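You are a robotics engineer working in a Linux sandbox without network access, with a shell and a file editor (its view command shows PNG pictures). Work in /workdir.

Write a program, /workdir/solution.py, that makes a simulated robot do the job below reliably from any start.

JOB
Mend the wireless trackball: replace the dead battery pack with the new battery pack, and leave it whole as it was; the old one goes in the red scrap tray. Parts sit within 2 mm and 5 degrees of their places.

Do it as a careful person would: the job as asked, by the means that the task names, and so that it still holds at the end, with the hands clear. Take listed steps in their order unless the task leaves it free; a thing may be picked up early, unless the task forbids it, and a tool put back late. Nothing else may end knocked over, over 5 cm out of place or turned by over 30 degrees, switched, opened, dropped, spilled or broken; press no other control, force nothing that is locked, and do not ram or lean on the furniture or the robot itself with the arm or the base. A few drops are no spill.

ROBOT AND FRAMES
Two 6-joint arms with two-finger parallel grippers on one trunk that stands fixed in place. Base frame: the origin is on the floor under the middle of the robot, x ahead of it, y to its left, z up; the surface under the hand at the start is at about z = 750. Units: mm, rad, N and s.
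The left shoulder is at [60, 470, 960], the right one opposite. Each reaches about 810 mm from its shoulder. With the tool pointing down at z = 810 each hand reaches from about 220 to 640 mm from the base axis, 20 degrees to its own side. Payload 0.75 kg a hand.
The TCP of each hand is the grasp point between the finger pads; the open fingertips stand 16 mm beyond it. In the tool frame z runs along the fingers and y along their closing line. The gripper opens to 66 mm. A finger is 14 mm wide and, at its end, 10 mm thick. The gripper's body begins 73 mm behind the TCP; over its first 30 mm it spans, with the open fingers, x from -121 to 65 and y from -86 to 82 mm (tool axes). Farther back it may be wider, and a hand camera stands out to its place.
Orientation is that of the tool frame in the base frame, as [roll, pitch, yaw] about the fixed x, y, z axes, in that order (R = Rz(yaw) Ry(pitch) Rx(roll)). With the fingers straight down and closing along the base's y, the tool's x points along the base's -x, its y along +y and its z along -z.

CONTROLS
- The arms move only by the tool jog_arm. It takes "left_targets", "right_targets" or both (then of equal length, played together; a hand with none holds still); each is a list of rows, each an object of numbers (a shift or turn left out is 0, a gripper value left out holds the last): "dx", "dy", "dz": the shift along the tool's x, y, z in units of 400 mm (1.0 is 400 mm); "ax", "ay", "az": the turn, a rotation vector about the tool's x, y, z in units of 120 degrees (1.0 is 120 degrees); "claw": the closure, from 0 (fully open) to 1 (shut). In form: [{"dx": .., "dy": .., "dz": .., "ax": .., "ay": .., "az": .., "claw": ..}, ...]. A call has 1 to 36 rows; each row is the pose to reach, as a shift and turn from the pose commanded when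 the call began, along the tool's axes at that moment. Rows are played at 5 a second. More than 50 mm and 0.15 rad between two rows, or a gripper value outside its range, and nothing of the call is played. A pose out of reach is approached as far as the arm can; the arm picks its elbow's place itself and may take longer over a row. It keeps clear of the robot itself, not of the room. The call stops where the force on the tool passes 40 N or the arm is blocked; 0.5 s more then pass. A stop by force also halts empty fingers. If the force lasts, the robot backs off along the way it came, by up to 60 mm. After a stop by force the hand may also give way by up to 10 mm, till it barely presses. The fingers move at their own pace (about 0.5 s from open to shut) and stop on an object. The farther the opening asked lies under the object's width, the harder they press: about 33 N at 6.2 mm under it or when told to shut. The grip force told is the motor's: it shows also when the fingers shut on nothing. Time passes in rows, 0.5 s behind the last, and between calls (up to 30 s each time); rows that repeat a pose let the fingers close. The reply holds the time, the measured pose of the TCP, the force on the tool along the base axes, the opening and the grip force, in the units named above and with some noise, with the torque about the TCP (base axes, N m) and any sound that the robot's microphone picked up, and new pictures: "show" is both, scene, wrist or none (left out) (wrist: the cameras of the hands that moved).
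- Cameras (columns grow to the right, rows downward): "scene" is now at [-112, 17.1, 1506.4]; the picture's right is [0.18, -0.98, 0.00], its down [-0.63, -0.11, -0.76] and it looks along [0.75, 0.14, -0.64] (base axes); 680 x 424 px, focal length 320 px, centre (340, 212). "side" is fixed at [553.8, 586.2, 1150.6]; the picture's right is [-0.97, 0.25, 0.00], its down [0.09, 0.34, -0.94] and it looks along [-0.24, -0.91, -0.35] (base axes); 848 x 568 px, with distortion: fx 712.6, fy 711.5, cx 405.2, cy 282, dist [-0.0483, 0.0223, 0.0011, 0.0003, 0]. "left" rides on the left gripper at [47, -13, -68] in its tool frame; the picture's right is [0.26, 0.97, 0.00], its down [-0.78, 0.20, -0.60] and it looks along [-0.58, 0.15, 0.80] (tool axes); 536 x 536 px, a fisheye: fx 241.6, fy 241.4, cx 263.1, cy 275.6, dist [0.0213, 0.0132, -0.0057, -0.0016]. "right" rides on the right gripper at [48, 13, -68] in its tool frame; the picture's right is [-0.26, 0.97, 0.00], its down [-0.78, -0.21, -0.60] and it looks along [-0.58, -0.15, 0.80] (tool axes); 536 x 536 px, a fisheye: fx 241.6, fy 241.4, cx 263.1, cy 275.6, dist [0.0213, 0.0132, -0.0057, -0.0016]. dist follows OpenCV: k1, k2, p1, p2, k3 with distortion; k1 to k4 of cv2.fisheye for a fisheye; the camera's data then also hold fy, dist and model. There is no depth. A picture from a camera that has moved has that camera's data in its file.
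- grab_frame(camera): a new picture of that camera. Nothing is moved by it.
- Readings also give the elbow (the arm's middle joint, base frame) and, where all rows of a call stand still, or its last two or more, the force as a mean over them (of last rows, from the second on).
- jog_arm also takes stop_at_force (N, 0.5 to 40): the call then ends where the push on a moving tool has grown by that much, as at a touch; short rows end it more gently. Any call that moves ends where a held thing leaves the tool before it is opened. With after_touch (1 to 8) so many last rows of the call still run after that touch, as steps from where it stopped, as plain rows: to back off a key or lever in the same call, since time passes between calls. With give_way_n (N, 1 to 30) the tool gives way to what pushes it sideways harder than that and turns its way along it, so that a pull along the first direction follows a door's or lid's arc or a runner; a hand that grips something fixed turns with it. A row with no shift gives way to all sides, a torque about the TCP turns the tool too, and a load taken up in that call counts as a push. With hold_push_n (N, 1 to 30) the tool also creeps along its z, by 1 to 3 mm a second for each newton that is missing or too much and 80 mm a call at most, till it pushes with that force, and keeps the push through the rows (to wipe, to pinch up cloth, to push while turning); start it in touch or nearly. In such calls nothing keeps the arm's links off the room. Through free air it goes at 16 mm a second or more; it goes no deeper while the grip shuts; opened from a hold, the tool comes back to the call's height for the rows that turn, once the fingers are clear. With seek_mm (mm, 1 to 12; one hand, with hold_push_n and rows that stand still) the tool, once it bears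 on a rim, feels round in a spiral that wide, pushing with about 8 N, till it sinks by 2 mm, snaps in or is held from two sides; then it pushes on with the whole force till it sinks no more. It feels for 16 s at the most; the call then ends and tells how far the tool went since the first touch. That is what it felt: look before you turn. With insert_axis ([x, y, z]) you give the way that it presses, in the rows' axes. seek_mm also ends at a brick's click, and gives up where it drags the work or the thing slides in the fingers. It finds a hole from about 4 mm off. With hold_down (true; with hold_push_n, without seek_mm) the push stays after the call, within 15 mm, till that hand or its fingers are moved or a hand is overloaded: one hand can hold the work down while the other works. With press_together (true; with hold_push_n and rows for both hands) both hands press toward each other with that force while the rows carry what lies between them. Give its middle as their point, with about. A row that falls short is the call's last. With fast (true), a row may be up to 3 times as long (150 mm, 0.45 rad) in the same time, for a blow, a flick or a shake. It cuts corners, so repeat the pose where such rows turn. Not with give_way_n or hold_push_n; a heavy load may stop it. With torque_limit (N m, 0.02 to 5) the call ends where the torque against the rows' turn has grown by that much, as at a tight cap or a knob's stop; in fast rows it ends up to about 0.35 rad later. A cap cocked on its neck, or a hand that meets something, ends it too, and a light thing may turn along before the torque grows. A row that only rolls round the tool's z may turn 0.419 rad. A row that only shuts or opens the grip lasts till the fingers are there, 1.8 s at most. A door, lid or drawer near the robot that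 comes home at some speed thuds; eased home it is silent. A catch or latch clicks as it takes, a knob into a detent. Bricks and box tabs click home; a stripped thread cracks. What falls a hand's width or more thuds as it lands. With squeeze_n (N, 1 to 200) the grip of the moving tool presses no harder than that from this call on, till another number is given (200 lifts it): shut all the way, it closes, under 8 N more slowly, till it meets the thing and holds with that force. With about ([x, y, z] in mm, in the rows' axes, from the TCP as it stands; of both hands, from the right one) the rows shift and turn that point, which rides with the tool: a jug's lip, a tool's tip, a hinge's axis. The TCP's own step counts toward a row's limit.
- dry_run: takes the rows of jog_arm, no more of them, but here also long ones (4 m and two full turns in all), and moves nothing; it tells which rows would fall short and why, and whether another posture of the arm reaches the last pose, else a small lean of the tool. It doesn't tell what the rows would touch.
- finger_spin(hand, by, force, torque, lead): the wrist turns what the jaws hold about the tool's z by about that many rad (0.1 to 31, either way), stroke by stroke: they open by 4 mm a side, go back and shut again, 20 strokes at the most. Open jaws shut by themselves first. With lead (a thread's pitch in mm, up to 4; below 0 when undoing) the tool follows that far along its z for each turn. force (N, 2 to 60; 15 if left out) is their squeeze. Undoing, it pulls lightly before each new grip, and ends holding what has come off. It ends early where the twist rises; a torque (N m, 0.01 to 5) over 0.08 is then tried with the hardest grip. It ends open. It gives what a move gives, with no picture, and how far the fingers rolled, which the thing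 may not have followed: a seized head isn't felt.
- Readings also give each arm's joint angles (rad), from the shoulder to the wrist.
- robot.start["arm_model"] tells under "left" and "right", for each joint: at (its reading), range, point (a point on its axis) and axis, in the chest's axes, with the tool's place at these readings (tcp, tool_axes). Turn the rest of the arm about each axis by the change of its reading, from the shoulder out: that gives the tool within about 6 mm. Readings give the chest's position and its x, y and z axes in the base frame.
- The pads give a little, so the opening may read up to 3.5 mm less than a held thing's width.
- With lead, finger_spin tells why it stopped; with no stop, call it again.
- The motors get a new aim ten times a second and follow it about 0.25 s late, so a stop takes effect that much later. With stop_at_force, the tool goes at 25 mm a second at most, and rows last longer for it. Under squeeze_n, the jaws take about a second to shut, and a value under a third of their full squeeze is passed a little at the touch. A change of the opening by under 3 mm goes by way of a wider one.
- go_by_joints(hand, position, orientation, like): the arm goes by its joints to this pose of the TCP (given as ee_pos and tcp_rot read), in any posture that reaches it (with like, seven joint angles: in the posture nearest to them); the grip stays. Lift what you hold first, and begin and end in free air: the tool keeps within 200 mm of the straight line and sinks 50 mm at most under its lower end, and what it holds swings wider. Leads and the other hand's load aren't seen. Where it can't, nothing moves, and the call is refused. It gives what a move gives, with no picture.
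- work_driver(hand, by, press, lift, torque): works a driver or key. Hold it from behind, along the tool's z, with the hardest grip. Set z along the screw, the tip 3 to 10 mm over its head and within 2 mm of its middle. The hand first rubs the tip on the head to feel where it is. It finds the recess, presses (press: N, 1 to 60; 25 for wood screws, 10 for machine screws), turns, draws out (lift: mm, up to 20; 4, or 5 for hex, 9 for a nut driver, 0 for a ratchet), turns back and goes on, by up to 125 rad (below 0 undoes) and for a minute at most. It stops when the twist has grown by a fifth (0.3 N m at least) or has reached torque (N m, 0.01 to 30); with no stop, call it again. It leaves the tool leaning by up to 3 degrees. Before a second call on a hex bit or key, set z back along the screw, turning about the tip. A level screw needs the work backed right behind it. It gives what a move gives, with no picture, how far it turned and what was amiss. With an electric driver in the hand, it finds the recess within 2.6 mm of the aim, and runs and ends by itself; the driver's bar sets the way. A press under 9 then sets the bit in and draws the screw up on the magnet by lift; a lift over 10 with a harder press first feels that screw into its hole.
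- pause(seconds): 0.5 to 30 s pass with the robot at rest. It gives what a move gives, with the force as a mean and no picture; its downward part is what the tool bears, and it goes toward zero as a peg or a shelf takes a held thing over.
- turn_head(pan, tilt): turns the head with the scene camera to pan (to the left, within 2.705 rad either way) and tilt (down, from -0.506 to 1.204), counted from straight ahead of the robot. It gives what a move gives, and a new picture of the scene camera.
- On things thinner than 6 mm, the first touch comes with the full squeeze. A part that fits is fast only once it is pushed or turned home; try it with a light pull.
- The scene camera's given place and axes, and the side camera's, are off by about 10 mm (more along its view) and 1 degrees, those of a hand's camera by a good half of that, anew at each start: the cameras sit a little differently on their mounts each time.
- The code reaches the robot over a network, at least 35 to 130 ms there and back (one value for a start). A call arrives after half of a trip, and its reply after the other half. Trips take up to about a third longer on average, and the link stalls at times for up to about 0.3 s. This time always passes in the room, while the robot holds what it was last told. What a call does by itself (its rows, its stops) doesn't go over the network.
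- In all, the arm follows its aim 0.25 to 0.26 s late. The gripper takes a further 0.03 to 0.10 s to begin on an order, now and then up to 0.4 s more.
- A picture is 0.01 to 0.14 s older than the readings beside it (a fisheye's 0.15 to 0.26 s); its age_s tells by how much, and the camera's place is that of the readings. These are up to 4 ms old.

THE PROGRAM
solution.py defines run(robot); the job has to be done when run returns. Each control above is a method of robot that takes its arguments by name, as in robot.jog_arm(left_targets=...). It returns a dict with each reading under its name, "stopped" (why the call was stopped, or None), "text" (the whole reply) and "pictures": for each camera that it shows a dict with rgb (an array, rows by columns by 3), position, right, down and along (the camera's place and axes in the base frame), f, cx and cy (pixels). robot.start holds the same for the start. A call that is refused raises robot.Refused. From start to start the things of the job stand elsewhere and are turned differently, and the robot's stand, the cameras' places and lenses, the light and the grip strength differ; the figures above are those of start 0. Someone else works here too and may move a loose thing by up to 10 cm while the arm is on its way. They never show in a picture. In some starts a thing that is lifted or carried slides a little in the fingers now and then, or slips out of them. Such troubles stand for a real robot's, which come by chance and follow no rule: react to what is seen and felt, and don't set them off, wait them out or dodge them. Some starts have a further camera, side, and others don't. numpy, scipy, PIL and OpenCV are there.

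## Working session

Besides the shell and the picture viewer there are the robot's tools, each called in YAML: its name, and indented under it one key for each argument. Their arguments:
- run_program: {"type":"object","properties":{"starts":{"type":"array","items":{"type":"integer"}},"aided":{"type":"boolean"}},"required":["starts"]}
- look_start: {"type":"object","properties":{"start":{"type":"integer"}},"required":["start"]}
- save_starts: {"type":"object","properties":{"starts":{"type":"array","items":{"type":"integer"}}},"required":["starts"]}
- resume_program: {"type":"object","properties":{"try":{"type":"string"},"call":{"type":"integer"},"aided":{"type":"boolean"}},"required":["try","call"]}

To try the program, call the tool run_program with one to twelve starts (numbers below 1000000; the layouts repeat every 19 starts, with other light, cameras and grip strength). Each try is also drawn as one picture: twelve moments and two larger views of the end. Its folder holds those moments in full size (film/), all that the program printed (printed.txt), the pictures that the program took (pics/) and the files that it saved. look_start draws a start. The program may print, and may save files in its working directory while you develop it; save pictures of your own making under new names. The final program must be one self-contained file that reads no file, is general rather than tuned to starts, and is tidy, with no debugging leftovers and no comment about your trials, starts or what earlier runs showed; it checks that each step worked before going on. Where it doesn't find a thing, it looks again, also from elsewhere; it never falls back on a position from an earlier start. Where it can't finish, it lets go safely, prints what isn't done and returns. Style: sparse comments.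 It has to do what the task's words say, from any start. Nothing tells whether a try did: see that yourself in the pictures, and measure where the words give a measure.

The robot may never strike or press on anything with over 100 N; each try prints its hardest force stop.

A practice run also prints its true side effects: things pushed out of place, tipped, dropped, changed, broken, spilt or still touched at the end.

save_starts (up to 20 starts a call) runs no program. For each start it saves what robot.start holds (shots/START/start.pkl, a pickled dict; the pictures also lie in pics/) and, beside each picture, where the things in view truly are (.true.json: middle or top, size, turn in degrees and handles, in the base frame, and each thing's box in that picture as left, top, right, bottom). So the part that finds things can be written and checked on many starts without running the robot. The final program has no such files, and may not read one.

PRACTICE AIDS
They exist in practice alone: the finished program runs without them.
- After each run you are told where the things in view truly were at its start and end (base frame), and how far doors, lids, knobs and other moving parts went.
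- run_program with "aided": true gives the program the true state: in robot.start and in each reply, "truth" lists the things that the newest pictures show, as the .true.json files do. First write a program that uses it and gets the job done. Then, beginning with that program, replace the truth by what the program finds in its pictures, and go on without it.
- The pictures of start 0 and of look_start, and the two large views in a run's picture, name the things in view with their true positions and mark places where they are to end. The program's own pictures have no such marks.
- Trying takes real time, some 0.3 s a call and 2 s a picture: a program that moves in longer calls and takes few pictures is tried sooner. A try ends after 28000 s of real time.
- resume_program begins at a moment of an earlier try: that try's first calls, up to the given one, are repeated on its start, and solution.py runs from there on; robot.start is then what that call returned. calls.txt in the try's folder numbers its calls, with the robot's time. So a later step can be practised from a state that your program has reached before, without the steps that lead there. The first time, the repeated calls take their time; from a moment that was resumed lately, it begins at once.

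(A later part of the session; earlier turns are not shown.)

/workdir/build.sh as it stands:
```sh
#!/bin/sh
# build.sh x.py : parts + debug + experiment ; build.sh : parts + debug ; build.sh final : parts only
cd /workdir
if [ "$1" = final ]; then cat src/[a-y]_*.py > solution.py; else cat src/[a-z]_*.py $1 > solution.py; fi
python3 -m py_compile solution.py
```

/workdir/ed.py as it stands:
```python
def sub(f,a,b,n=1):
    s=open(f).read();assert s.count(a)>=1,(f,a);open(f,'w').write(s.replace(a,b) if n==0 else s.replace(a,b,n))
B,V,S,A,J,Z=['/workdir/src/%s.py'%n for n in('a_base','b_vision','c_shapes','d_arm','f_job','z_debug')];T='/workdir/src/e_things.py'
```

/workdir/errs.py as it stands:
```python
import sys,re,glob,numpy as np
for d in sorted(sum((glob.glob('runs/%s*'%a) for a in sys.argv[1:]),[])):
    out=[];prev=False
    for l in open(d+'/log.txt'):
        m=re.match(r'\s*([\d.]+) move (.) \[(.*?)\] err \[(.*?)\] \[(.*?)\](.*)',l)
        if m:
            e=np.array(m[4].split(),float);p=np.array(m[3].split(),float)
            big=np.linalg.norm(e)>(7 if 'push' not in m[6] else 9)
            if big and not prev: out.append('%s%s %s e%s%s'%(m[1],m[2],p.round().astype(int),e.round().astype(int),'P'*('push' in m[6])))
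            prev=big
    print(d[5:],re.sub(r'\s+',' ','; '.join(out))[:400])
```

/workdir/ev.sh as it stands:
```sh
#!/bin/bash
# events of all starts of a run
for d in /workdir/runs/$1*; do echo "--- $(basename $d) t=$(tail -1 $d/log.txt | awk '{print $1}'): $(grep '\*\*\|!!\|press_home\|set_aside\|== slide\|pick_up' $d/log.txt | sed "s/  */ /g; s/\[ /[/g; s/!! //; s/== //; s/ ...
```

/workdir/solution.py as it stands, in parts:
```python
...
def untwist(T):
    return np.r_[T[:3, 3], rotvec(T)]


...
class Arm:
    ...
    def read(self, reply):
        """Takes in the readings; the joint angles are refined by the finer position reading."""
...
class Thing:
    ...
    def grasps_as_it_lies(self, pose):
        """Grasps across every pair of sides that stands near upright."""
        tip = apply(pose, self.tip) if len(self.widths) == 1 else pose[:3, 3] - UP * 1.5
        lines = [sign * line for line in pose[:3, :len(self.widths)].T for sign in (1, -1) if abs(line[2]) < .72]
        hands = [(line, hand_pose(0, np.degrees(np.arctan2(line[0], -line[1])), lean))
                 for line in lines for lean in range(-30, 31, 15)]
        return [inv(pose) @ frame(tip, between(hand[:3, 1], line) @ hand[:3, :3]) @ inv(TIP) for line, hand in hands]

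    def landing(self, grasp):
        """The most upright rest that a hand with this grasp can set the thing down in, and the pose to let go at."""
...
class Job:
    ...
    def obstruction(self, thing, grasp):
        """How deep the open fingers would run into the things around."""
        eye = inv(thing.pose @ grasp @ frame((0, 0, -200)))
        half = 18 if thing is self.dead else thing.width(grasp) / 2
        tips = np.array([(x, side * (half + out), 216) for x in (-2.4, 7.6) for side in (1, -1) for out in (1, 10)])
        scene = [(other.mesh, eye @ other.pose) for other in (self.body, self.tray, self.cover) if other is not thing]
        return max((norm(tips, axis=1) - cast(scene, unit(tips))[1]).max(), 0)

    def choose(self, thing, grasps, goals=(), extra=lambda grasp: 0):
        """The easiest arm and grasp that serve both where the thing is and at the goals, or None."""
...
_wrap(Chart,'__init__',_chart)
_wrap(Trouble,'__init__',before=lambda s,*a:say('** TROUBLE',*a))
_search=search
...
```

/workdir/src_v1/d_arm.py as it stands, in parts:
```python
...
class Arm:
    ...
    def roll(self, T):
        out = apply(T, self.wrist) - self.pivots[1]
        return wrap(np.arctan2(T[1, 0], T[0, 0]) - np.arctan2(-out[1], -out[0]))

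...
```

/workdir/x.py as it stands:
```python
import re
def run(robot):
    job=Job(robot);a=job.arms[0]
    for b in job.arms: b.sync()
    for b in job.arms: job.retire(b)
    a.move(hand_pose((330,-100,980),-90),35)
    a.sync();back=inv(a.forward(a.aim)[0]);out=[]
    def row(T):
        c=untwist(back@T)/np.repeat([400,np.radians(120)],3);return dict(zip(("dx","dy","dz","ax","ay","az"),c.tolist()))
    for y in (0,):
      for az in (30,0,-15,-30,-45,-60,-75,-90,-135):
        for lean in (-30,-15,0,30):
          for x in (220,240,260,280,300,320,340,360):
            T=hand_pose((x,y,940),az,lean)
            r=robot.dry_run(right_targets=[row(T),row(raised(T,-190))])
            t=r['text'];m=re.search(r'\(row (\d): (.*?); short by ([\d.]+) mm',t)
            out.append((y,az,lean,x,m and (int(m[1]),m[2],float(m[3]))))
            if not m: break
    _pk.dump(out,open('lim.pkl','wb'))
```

run_program:
  starts: [1,11,4,12]

```text
start 1: the program ran to its end; ended at 622 s after 421 calls; force stops 0; side effects: none; picture: runs/039_start1/film.png
truly, at the start (base frame, mm): wireless trackball middle [448.0, 42.0, 772.0], turned -95.0 degrees; new battery pack middle [335.0, 37.0, 757.0], turned -126.0 degrees; palm cover middle [417.0, 44.0, 775.0], turned -95.0 degrees; red scrap tray top [390.0, -135.0, 754.0], turned -90.0 degrees; scrap tray middle [390.0, -135.0, 760.0], turned -90.0 degrees; instruction card middle [391.0, -284.0, 751.0], turned -106.0 degrees; lid middle [670.0, 45.0, 960.0], turned -90.0 degrees; mug middle [610.0, 145.0, 797.0], turned -150.0 degrees
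truly, at the end (base frame, mm): wireless trackball middle [450.0, 45.0, 772.0], turned -96.0 degrees; new battery pack middle [426.0, 48.0, 765.0], turned -96.0 degrees; palm cover middle [419.0, 48.0, 775.0], turned -96.0 degrees; dead battery pack middle [389.0, -133.0, 761.0], turned -1.0 degrees; red scrap tray top [391.0, -134.0, 754.0], turned -90.0 degrees; instruction card middle [391.0, -284.0, 751.0], turned -106.0 degrees; scrap tray middle [391.0, -134.0, 760.0], turned -90.0 degrees; sponge middle [568.0, 275.0, 766.0]; red game controller right stick middle [621.0, 419.0, 801.0], turned to 0.0 degrees (shut -22.0, open 22.0); red game controller direction pad middle [619.0, 471.0, 794.0], slid to -0.0 (shut 0.0, open 2.0); cross screwdriver middle [575.0, -265.0, 765.0], turned -76.0 degrees; red game controller middle [607.0, 445.0, 771.0], turned -90.0 degrees; red game controller left stick middle [644.0, 497.0, 796.0], turned to 0.0 degrees (shut -22.0, open 22.0)
truly, parts that move: red game controller right stick turns from -22 (shut) to 22 (open) degrees: 0 at the start, 0 to 0 on the way, 0 at the end; red game controller direction pad slides from 0 (shut) to 2 (open) mm: -0 at the start, -0 to -0 on the way, -0 at the end; red game controller left stick turns from -22 (shut) to 22 (open) degrees: 0 at the start, 0 to 0 on the way, 0 at the end; print button slides from 0 (shut) to 2 (open) mm: -0 at the start, -0 to -0 on the way, -0 at the end; red game controller button 2 slides from 0 (shut) to 2 (open) mm: -0 at the start, -0 to -0 on the way, -0 at the end; red game controller right trigger button slides from 0 (shut) to 4 (open) mm: -0 at the start, -0 to -0 on the way, -0 at the end; label printer lid turns from 0 (shut) to 105 (open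) degrees: -0 at the start, -0 to -0 on the way, -0 at the end; red game controller button 3 slides from 0 (shut) to 2 (open) mm: -0 at the start, -0 to -0 on the way, -0 at the end
While step1: test drop
While step4: the cover is not where it was
While step4: test drop
left 0

start 11: the program ran to its end; ended at 822 s after 552 calls; force stops 0; side effects: none; picture: runs/039_start11/film.png
truly, at the start (base frame, mm): wireless trackball middle [326.0, -31.0, 772.0], turned -54.0 degrees; new battery pack middle [303.0, 225.0, 757.0], turned -38.0 degrees; palm cover middle [301.0, -49.0, 775.0], turned -54.0 degrees; red scrap tray top [267.0, 99.0, 754.0], turned 3.0 degrees; instruction card middle [349.0, -232.0, 751.0], turned -110.0 degrees; cross screwdriver middle [525.0, -265.0, 765.0], turned -76.0 degrees; game case middle [600.0, -86.0, 785.0], turned -101.0 degrees; game case middle [600.0, -83.0, 771.0], turned -84.0 degrees; lid middle [620.0, 45.0, 960.0], turned -90.0 degrees; game case middle [600.0, -80.0, 757.0], turned -95.0 degrees; scrap tray middle [267.0, 99.0, 760.0], turned 3.0 degrees; sponge middle [518.0, 275.0, 766.0]; mug middle [560.0, 145.0, 797.0], turned -150.0 degrees; water bottle middle [620.0, 45.0, 856.0], turned -90.0 degrees; print button middle [632.0, 254.0, 803.0], slid to -0.0 (shut 0.0, open 2.0); red game controller button 2 middle [591.0, 382.0, 789.0], slid to -0.0 (shut 0.0, open 2.0)
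truly, at the end (base frame, mm): wireless trackball middle [324.0, -36.0, 772.0], turned -56.0 degrees; new battery pack middle [304.0, -49.0, 765.0], turned -56.0 degrees; palm cover middle [299.0, -53.0, 775.0], turned -56.0 degrees; dead battery pack middle [263.0, 102.0, 761.0], turned 128.0 degrees; red scrap tray top [265.0, 99.0, 754.0], turned 2.0 degrees; instruction card middle [349.0, -232.0, 751.0], turned -110.0 degrees; sponge middle [518.0, 275.0, 766.0]; red game controller right stick middle [571.0, 419.0, 801.0], turned to 0.0 degrees (shut -22.0, open 22.0); scrap tray middle [265.0, 99.0, 760.0], turned 2.0 degrees; cross screwdriver middle [525.0, -265.0, 765.0], turned -76.0 degrees; red game controller middle [557.0, 445.0, 771.0], turned -90.0 degrees; red game controller left stick middle [594.0, 497.0, 796.0], turned to 0.0 degrees (shut -22.0, open 22.0); marker pen middle [525.0, 610.0, 759.0], turned -102.0 degrees
truly, parts that move: print button slides from 0 (shut) to 2 (open) mm: -0 at the start, -0 to -0 on the way, -0 at the end; red game controller button 2 slides from 0 (shut) to 2 (open) mm: -0 at the start, -0 to -0 on the way, -0 at the end; red game controller right stick turns from -22 (shut) to 22 (open) degrees: 0 at the start, 0 to 0 on the way, 0 at the end; red game controller button 1 slides from 0 (shut) to 2 (open) mm: -0 at the start, -0 to -0 on the way, -0 at the end; label printer lid turns from 0 (shut) to 105 (open) degrees: -0 at the start, -0 to -0 on the way, -0 at the end; red game controller left stick turns from -22 (shut) to 22 (open) degrees: 0 at the start, 0 to 0 on the way, 0 at the end; red game controller right shoulder button slides from 0 (shut) to 2 (open) mm: -0 at the start, -0 to -0 on the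 way, -0 at the end; red game controller right trigger button slides from 0 (shut) to 4 (open) mm: -0 at the start, -0 to -0 on the way, -0 at the end
While step1: test drop
While step3: the new pack is not where it was
While step4: test drop
left 0

start 4: the program ran to its end; ended at 523 s after 361 calls; force stops 0; side effects: none; picture: runs/039_start4/film.png
truly, at the start (base frame, mm): wireless trackball middle [450.0, -55.0, 772.0], turned -88.0 degrees; new battery pack middle [397.0, 98.0, 757.0], turned 83.0 degrees; palm cover middle [419.0, -56.0, 775.0], turned -88.0 degrees; red scrap tray top [440.0, -185.0, 754.0], turned -90.0 degrees; scrap tray middle [440.0, -185.0, 760.0], turned -90.0 degrees; instruction card middle [432.0, -350.0, 751.0], turned -97.0 degrees; sponge middle [618.0, 225.0, 766.0]; lid middle [720.0, -5.0, 960.0], turned -90.0 degrees; mug middle [660.0, 95.0, 797.0], turned -150.0 degrees; water bottle middle [720.0, -5.0, 856.0], turned -90.0 degrees
truly, at the end (base frame, mm): wireless trackball middle [446.0, -59.0, 772.0], turned -82.0 degrees; new battery pack middle [422.0, -62.0, 765.0], turned -82.0 degrees; palm cover middle [415.0, -63.0, 775.0], turned -83.0 degrees; dead battery pack middle [439.0, -185.0, 761.0], turned -3.0 degrees; red scrap tray top [440.0, -185.0, 754.0], turned -90.0 degrees; instruction card middle [432.0, -350.0, 751.0], turned -97.0 degrees; scrap tray middle [440.0, -185.0, 760.0], turned -90.0 degrees; cross screwdriver middle [625.0, -315.0, 765.0], turned -76.0 degrees
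truly, parts that move: top pedestal drawer slides from 0 (shut) to 455 (open) mm: 0 at the start, 0 to 0 on the way, 0 at the end; print button slides from 0 (shut) to 2 (open) mm: -0 at the start, -0 to -0 on the way, -0 at the end; red game controller right stick turns from -22 (shut) to 22 (open) degrees: 0 at the start, 0 to 0 on the way, 0 at the end; red game controller button 3 slides from 0 (shut) to 2 (open) mm: -0 at the start, -0 to -0 on the way, -0 at the end; red game controller button 2 slides from 0 (shut) to 2 (open) mm: -0 at the start, -0 to -0 on the way, -0 at the end; red game controller button 4 slides from 0 (shut) to 2 (open) mm: -0 at the start, -0 to -0 on the way, -0 at the end
While step1: test drop
While step4: test drop
left 0

start 12: the program ran to its end; ended at 474 s after 295 calls; force stops 0; side effects: none; picture: runs/039_start12/film.png
truly, at the start (base frame, mm): wireless trackball middle [297.0, 78.0, 772.0], turned -96.0 degrees; new battery pack middle [413.0, -62.0, 757.0], turned 47.0 degrees; palm cover middle [266.0, 81.0, 775.0], turned -96.0 degrees; red scrap tray top [290.0, -135.0, 754.0], turned -90.0 degrees; scrap tray middle [290.0, -135.0, 760.0], turned -90.0 degrees; lid middle [570.0, 45.0, 960.0], turned -90.0 degrees; sponge middle [468.0, 275.0, 766.0]; mug middle [510.0, 145.0, 797.0], turned -150.0 degrees; print button middle [582.0, 254.0, 803.0], slid to -0.0 (shut 0.0, open 2.0); instruction card middle [308.0, -302.0, 751.0], turned -89.0 degrees; water bottle middle [570.0, 45.0, 856.0], turned -90.0 degrees; cross screwdriver middle [475.0, -265.0, 765.0], turned -76.0 degrees; game case middle [550.0, -86.0, 785.0], turned -101.0 degrees; red game controller button 3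 middle [530.0, 393.0, 791.0], slid to -0.0 (shut 0.0, open 2.0); red game controller button 2 middle [541.0, 382.0, 789.0], slid to -0.0 (shut 0.0, open 2.0); red game controller right stick middle [521.0, 419.0, 801.0], turned to 0.0 degrees (shut -22.0, open 22.0)
truly, at the end (base frame, mm): wireless trackball middle [305.0, 79.0, 772.0], turned -96.0 degrees; new battery pack middle [281.0, 81.0, 765.0], turned -96.0 degrees; palm cover middle [275.0, 82.0, 775.0], turned -96.0 degrees; dead battery pack middle [294.0, -137.0, 761.0], turned 179.0 degrees; red scrap tray top [290.0, -135.0, 754.0], turned -90.0 degrees; instruction card middle [308.0, -302.0, 751.0], turned -89.0 degrees; red game controller right stick middle [521.0, 419.0, 801.0], turned to 0.0 degrees (shut -22.0, open 22.0); sponge middle [468.0, 275.0, 766.0]; red game controller direction pad middle [520.0, 471.0, 794.0], slid to -0.0 (shut 0.0, open 2.0); red game controller middle [507.0, 445.0, 771.0], turned -90.0 degrees; cross screwdriver middle [475.0, -265.0, 765.0], turned -76.0 degrees; red game controller left stick middle [544.0, 497.0, 796.0], turned to 0.0 degrees (shut -22.0, open 22.0); scrap tray middle [290.0, -135.0, 760.0], turned -90.0 degrees; red game controller right shoulder button middle [564.0, 396.0, 773.0], slid to -0.0 (shut 0.0, open 2.0); red game controller right trigger button middle [562.0, 396.0, 760.0], slid to -0.0 (shut 0.0, open 4.0); marker pen middle [475.0, 610.0, 759.0], turned -102.0 degrees
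truly, parts that move: print button slides from 0 (shut) to 2 (open) mm: -0 at the start, -0 to -0 on the way, -0 at the end; red game controller button 3 slides from 0 (shut) to 2 (open) mm: -0 at the start, -0 to -0 on the way, -0 at the end; red game controller button 2 slides from 0 (shut) to 2 (open) mm: -0 at the start, -0 to -0 on the way, -0 at the end; red game controller right stick turns from -22 (shut) to 22 (open) degrees: 0 at the start, 0 to 0 on the way, 0 at the end; red game controller button 1 slides from 0 (shut) to 2 (open) mm: -0 at the start, -0 to -0 on the way, -0 at the end; label printer lid turns from 0 (shut) to 105 (open) degrees: -0 at the start, -0 to -0 on the way, -0 at the end; red game controller direction pad slides from 0 (shut) to 2 (open) mm: -0 at the start, -0 to -0 on the way, -0 at the end; red game controller left stick turns from -22 (shut) to 22 (open) degrees: 0 at the start, 0 to 0 on the way, 0 at the end
While step1: test drop
While step4: test drop
left 0
```

```bash
cd /workdir; W=44 ./ev.sh 039 | sed 's/pick_up/up/g; s/set_aside/aside/g; s/\*\* TROUBLE//g' | cut -c1-700; python3 errs.py 039; rm -rf src_v3; cp -r src src_v3; ./build.sh final; wc solution.py; awk 'length>120{print FILENAME":"FNR": "length}' solution.py; python3 -m pyflakes solution.py 2>&1 | head; python3 - <<'E'
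import re,ast
s=open('/workdir/solution.py').read();t=ast.parse(s)
names=set()
for n in ast.walk(t):
    if isinstance(n,(ast.FunctionDef,ast.ClassDef)): names.add(n.name)
    if isinstance(n,ast.Attribute) and isinstance(n.ctx,ast.Store): names.add(n.attr)
    if isinstance(n,ast.Name) and isinstance(n.ctx,ast.Store): names.add(n.id)
    if isinstance(n,ast.arg): names.add(n.arg)
print([n for n in names if len(re.findall(r'\b'+n+r'\b',s))<2])
E
```

```text
--- 039_start1 t=622.1:  0 plan {'cover': 0, 'cover2': 3}; 30 slide left left ; 111 pop ; 122 DROP cover [432.7 -33.7 794.9] [-0. 0. ; 127  test drop; 127 up cover; 168 aside right; 226 pop ; 238 shifted dead pack [-0.1 1.7 3.6] [2.4 -; 256 up new pack; 303 unsuited [0.2 -1. -5.8] [180. -1. 90.]; 305 aside right; 333 up new pack; 369 shifted new pack [0.1 1.3 2. ] [6.1 0.1; 383 press_home new pack; 393 snap ; 396 up cover; 411  the cover is not where it wa; 415 up cover; 453 DROP cover2 [428.5 -31.7 792. ] [-0. 0.; 458  test drop; 458 up cover; 500 unsuited [-0.2 10. -5. ] [180. 14. -90.; 500 aside right; 510 up cover; 564 snap ; 586 slide left left ;
--- 039_start11 t=822.1:  0 plan {'cover': 1, 'cover2': 2}; 30 slide right left ; 120 pop ; 131 aside left; 133 DROP cover [392.1 103. 815.7] [-0. 0. -; 138  test drop; 138 up cover; 185 aside left; 243 pop ; 269 up new pack; 286  the new pack is not where it; 289 up new pack; 334 press_home new pack; 344 snap ; 345 up cover; 378 DROP cover2 [391.5 73.2 983.8] [-18. 2.; 380 thud ; 383  test drop; 383 up cover; 439 unsuited [-0.2 12.4 -7.7] [-0. -12. 90.; 439 aside left; 449 up cover; 493 unsuited [0.3 11.8 -6.4] [0. 18. -90.]; 493 aside left; 503 up cover; 542 unsuited [0.4 10. -7.8] [-1. 19. -90.]; 542 aside left; 552 up cover; 596 unsuited [0.4 9.6 -6. ] [-0. 18. -90.];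 596 aside left; 606
--- 039_start12 t=473.7:  0 plan {'cover': 1, 'cover2': 2}; 32 slide left left ; 118 pop ; 130 aside left; 132 DROP cover [336.8 101.6 814.7] [1. 1. 1; 139  test drop; 139 up cover; 173 aside left; 231 pop ; 266 up new pack; 290 shifted new pack [0.6 1.8 -3.4] [7.6 0.; 302 shifted new pack [-0.3 -1.8 3.9] [-8.5 ; 312 press_home new pack; 335 snap ; 336 up cover; 365 DROP cover2 [332.1 90.1 810.4] [-0. -0.; 372  test drop; 372 up cover; 419 snap ; 441 slide left left ;
--- 039_start4 t=522.8:  0 plan {'cover': 1, 'cover2': 3}; 26 slide right right ; 106 pop ; 118 aside right; 123 DROP cover [459.3 -78.1 816.2] [-17. -2; 130  test drop; 130 up cover; 177 aside right; 234 pop ; 264 up new pack; 303 shifted new pack [0.1 0.8 -5.3] [0. -0.; 303 unsuited [-0.1 -1.1 2.6] [180. -0. 90.]; 303 aside left; 315 up new pack; 361 shifted new pack [-0. 0.8 -0.2] [6.4 0.; 372 press_home new pack; 380 snap ; 383 up cover; 415 unsuited [-0.1 9.5 -7.3] [180. 30. 90.]; 415 aside right; 422 DROP cover2 [493.5 -77.3 763.9] [-0. -0; 429  test drop; 432 up cover; 471 snap ; 492 slide right right ;
039_start1 195.9l [ 266 397 1003] e[ 6 -3 3]
039_start11 433.7l [354 82 800] e[ 4 -2 8]P; 776.5r [ 341 -127 993] e[ 1 0 -7]; 818.8r [310 -60 879] e[-7 5 -1]
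039_start12 
039_start4 415.4r [515 -15 832] e[1 2 7]
 1511  8993 74806 solution.py
solution.py:136: 121
solution.py:378: 124
solution.py:501: 121
solution.py:989: 121
solution.py:1064: 121
solution.py:1293: 121
python3.13: No module named pyflakes
[]
```

```bash
cd /workdir && awk 'length>120{print FNR": "$0}' solution.py; grep -n "#" solution.py | grep -v -- "-----"; sed -n '/def pick_up/,/def set_aside/p' solution.py
```

```text
136:         parts = [cv2.remap(image, part, None, cv2.INTER_LINEAR) for part in np.array_split(grid, len(grid) // 30000 + 1)]
378:         return [0, 27.44, 26.75] + 17.21 * np.stack([np.cos(e) * np.cos(around), np.cos(e) * np.sin(around), np.sin(e)], -1)
501:         """Roughly, for a pose: the wrist's distance from the shoulder, the forearm's roll, the wrist's bend and roll."""
989:         """Looks for the thing from high up, place after place, and makes sure from nearer; gives the arm that saw it."""
1064:                     cost += 8 * (1 + hands[0][2, 2]) + norm(untwist(inv(arm.pose) @ hands[0]) / np.repeat([1500, 15], 3))
1293:                                  extra=lambda grasp: self.obstruction(part, grasp) - wish * part.landing(grasp)[0][2, 2])
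86:# Lightness, red over blue, and greenness as log ratios to the desk, and their spreads.
    def pick_up(self, part):
        """Finds a loose part and lifts it: held for its seat if that can be done, else so as to get it upright."""
        seer = self.locate(part)
        if part.fallen and (self.is_seated(part) or self.fast > len(self.fitted)):
            part.fallen = part.perched = False
            return self.dress(*self.fitted, part)
        choice = None
        if part is not self.dead and part.pose[2, 2] > .99 and not part.perched:
            choice = self.choose(part, self.fitting_grasps(part), [self.body.pose @ part.seat],
                                 lambda grasp: self.obstruction(part, grasp) * part.fallen)
        if choice is None:
            wish = 0 if part is self.dead else 6
            choice = self.choose(part, part.grasps_as_it_lies(part.pose),
                                 extra=lambda grasp: self.obstruction(part, grasp) - wish * part.landing(grasp)[0][2, 2])
            if choice is None:
                raise Trouble(f"no hand reaches the {part.name}")
            if part is not self.dead:
                self.survey(choice[0])
                seer = None
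        arm, grasp = choice
        self.take_hold(part, seer, arm, grasp)
        self.carry(arm, arm.pose, OVER_BALL, 10)
        self.feel(arm)

    def set_aside(self, arm):
```

```bash
cd /workdir && python3 - <<'E'
from ed import *
sub(V,'''        parts = [cv2.remap(image, part, None, cv2.INTER_LINEAR) for part in np.array_split(grid, len(grid) // 30000 + 1)]
''','''        chunks = np.array_split(grid, len(grid) // 30000 + 1)
        parts = [cv2.remap(image, chunk, None, cv2.INTER_LINEAR) for chunk in chunks]
''')
sub(S,'''        return [0, 27.44, 26.75] + 17.21 * np.stack([np.cos(e) * np.cos(around), np.cos(e) * np.sin(around), np.sin(e)], -1)
''','''        outward = np.stack([np.cos(e) * np.cos(around), np.cos(e) * np.sin(around), np.sin(e)], -1)
        return [0, 27.44, 26.75] + 17.21 * outward
''')
sub(A,'"""Roughly, for a pose: the wrist\'s distance from the shoulder, the forearm\'s roll, the wrist\'s bend and roll."""','"""Roughly: the wrist\'s distance from the shoulder, the forearm\'s roll, the wrist\'s bend and roll."""')
sub(J,'"""Looks for the thing from high up, place after place, and makes sure from nearer; gives the arm that saw it."""','"""Looks for the thing from high up, place by place, then from nearer; gives the arm that saw it."""')
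sub(J,'''                    cost += 8 * (1 + hands[0][2, 2]) + norm(untwist(inv(arm.pose) @ hands[0]) / np.repeat([1500, 15], 3))
''','''                    cost += 8 * (1 + hands[0][2, 2])
                    cost += norm(untwist(inv(arm.pose) @ hands[0]) / np.repeat([1500, 15], 3))
''')
sub(J,'''            choice = self.choose(part, part.grasps_as_it_lies(part.pose),
                                 extra=lambda grasp: self.obstruction(part, grasp) - wish * part.landing(grasp)[0][2, 2])
''','''            choice = self.choose(part, part.grasps_as_it_lies(part.pose), (),
                                 lambda grasp: self.obstruction(part, grasp) - wish * part.landing(grasp)[0][2, 2])
''')
E
./build.sh final; awk 'length>120{print FNR": "$0}' solution.py; ./build.sh
```

```text
(no output)
```

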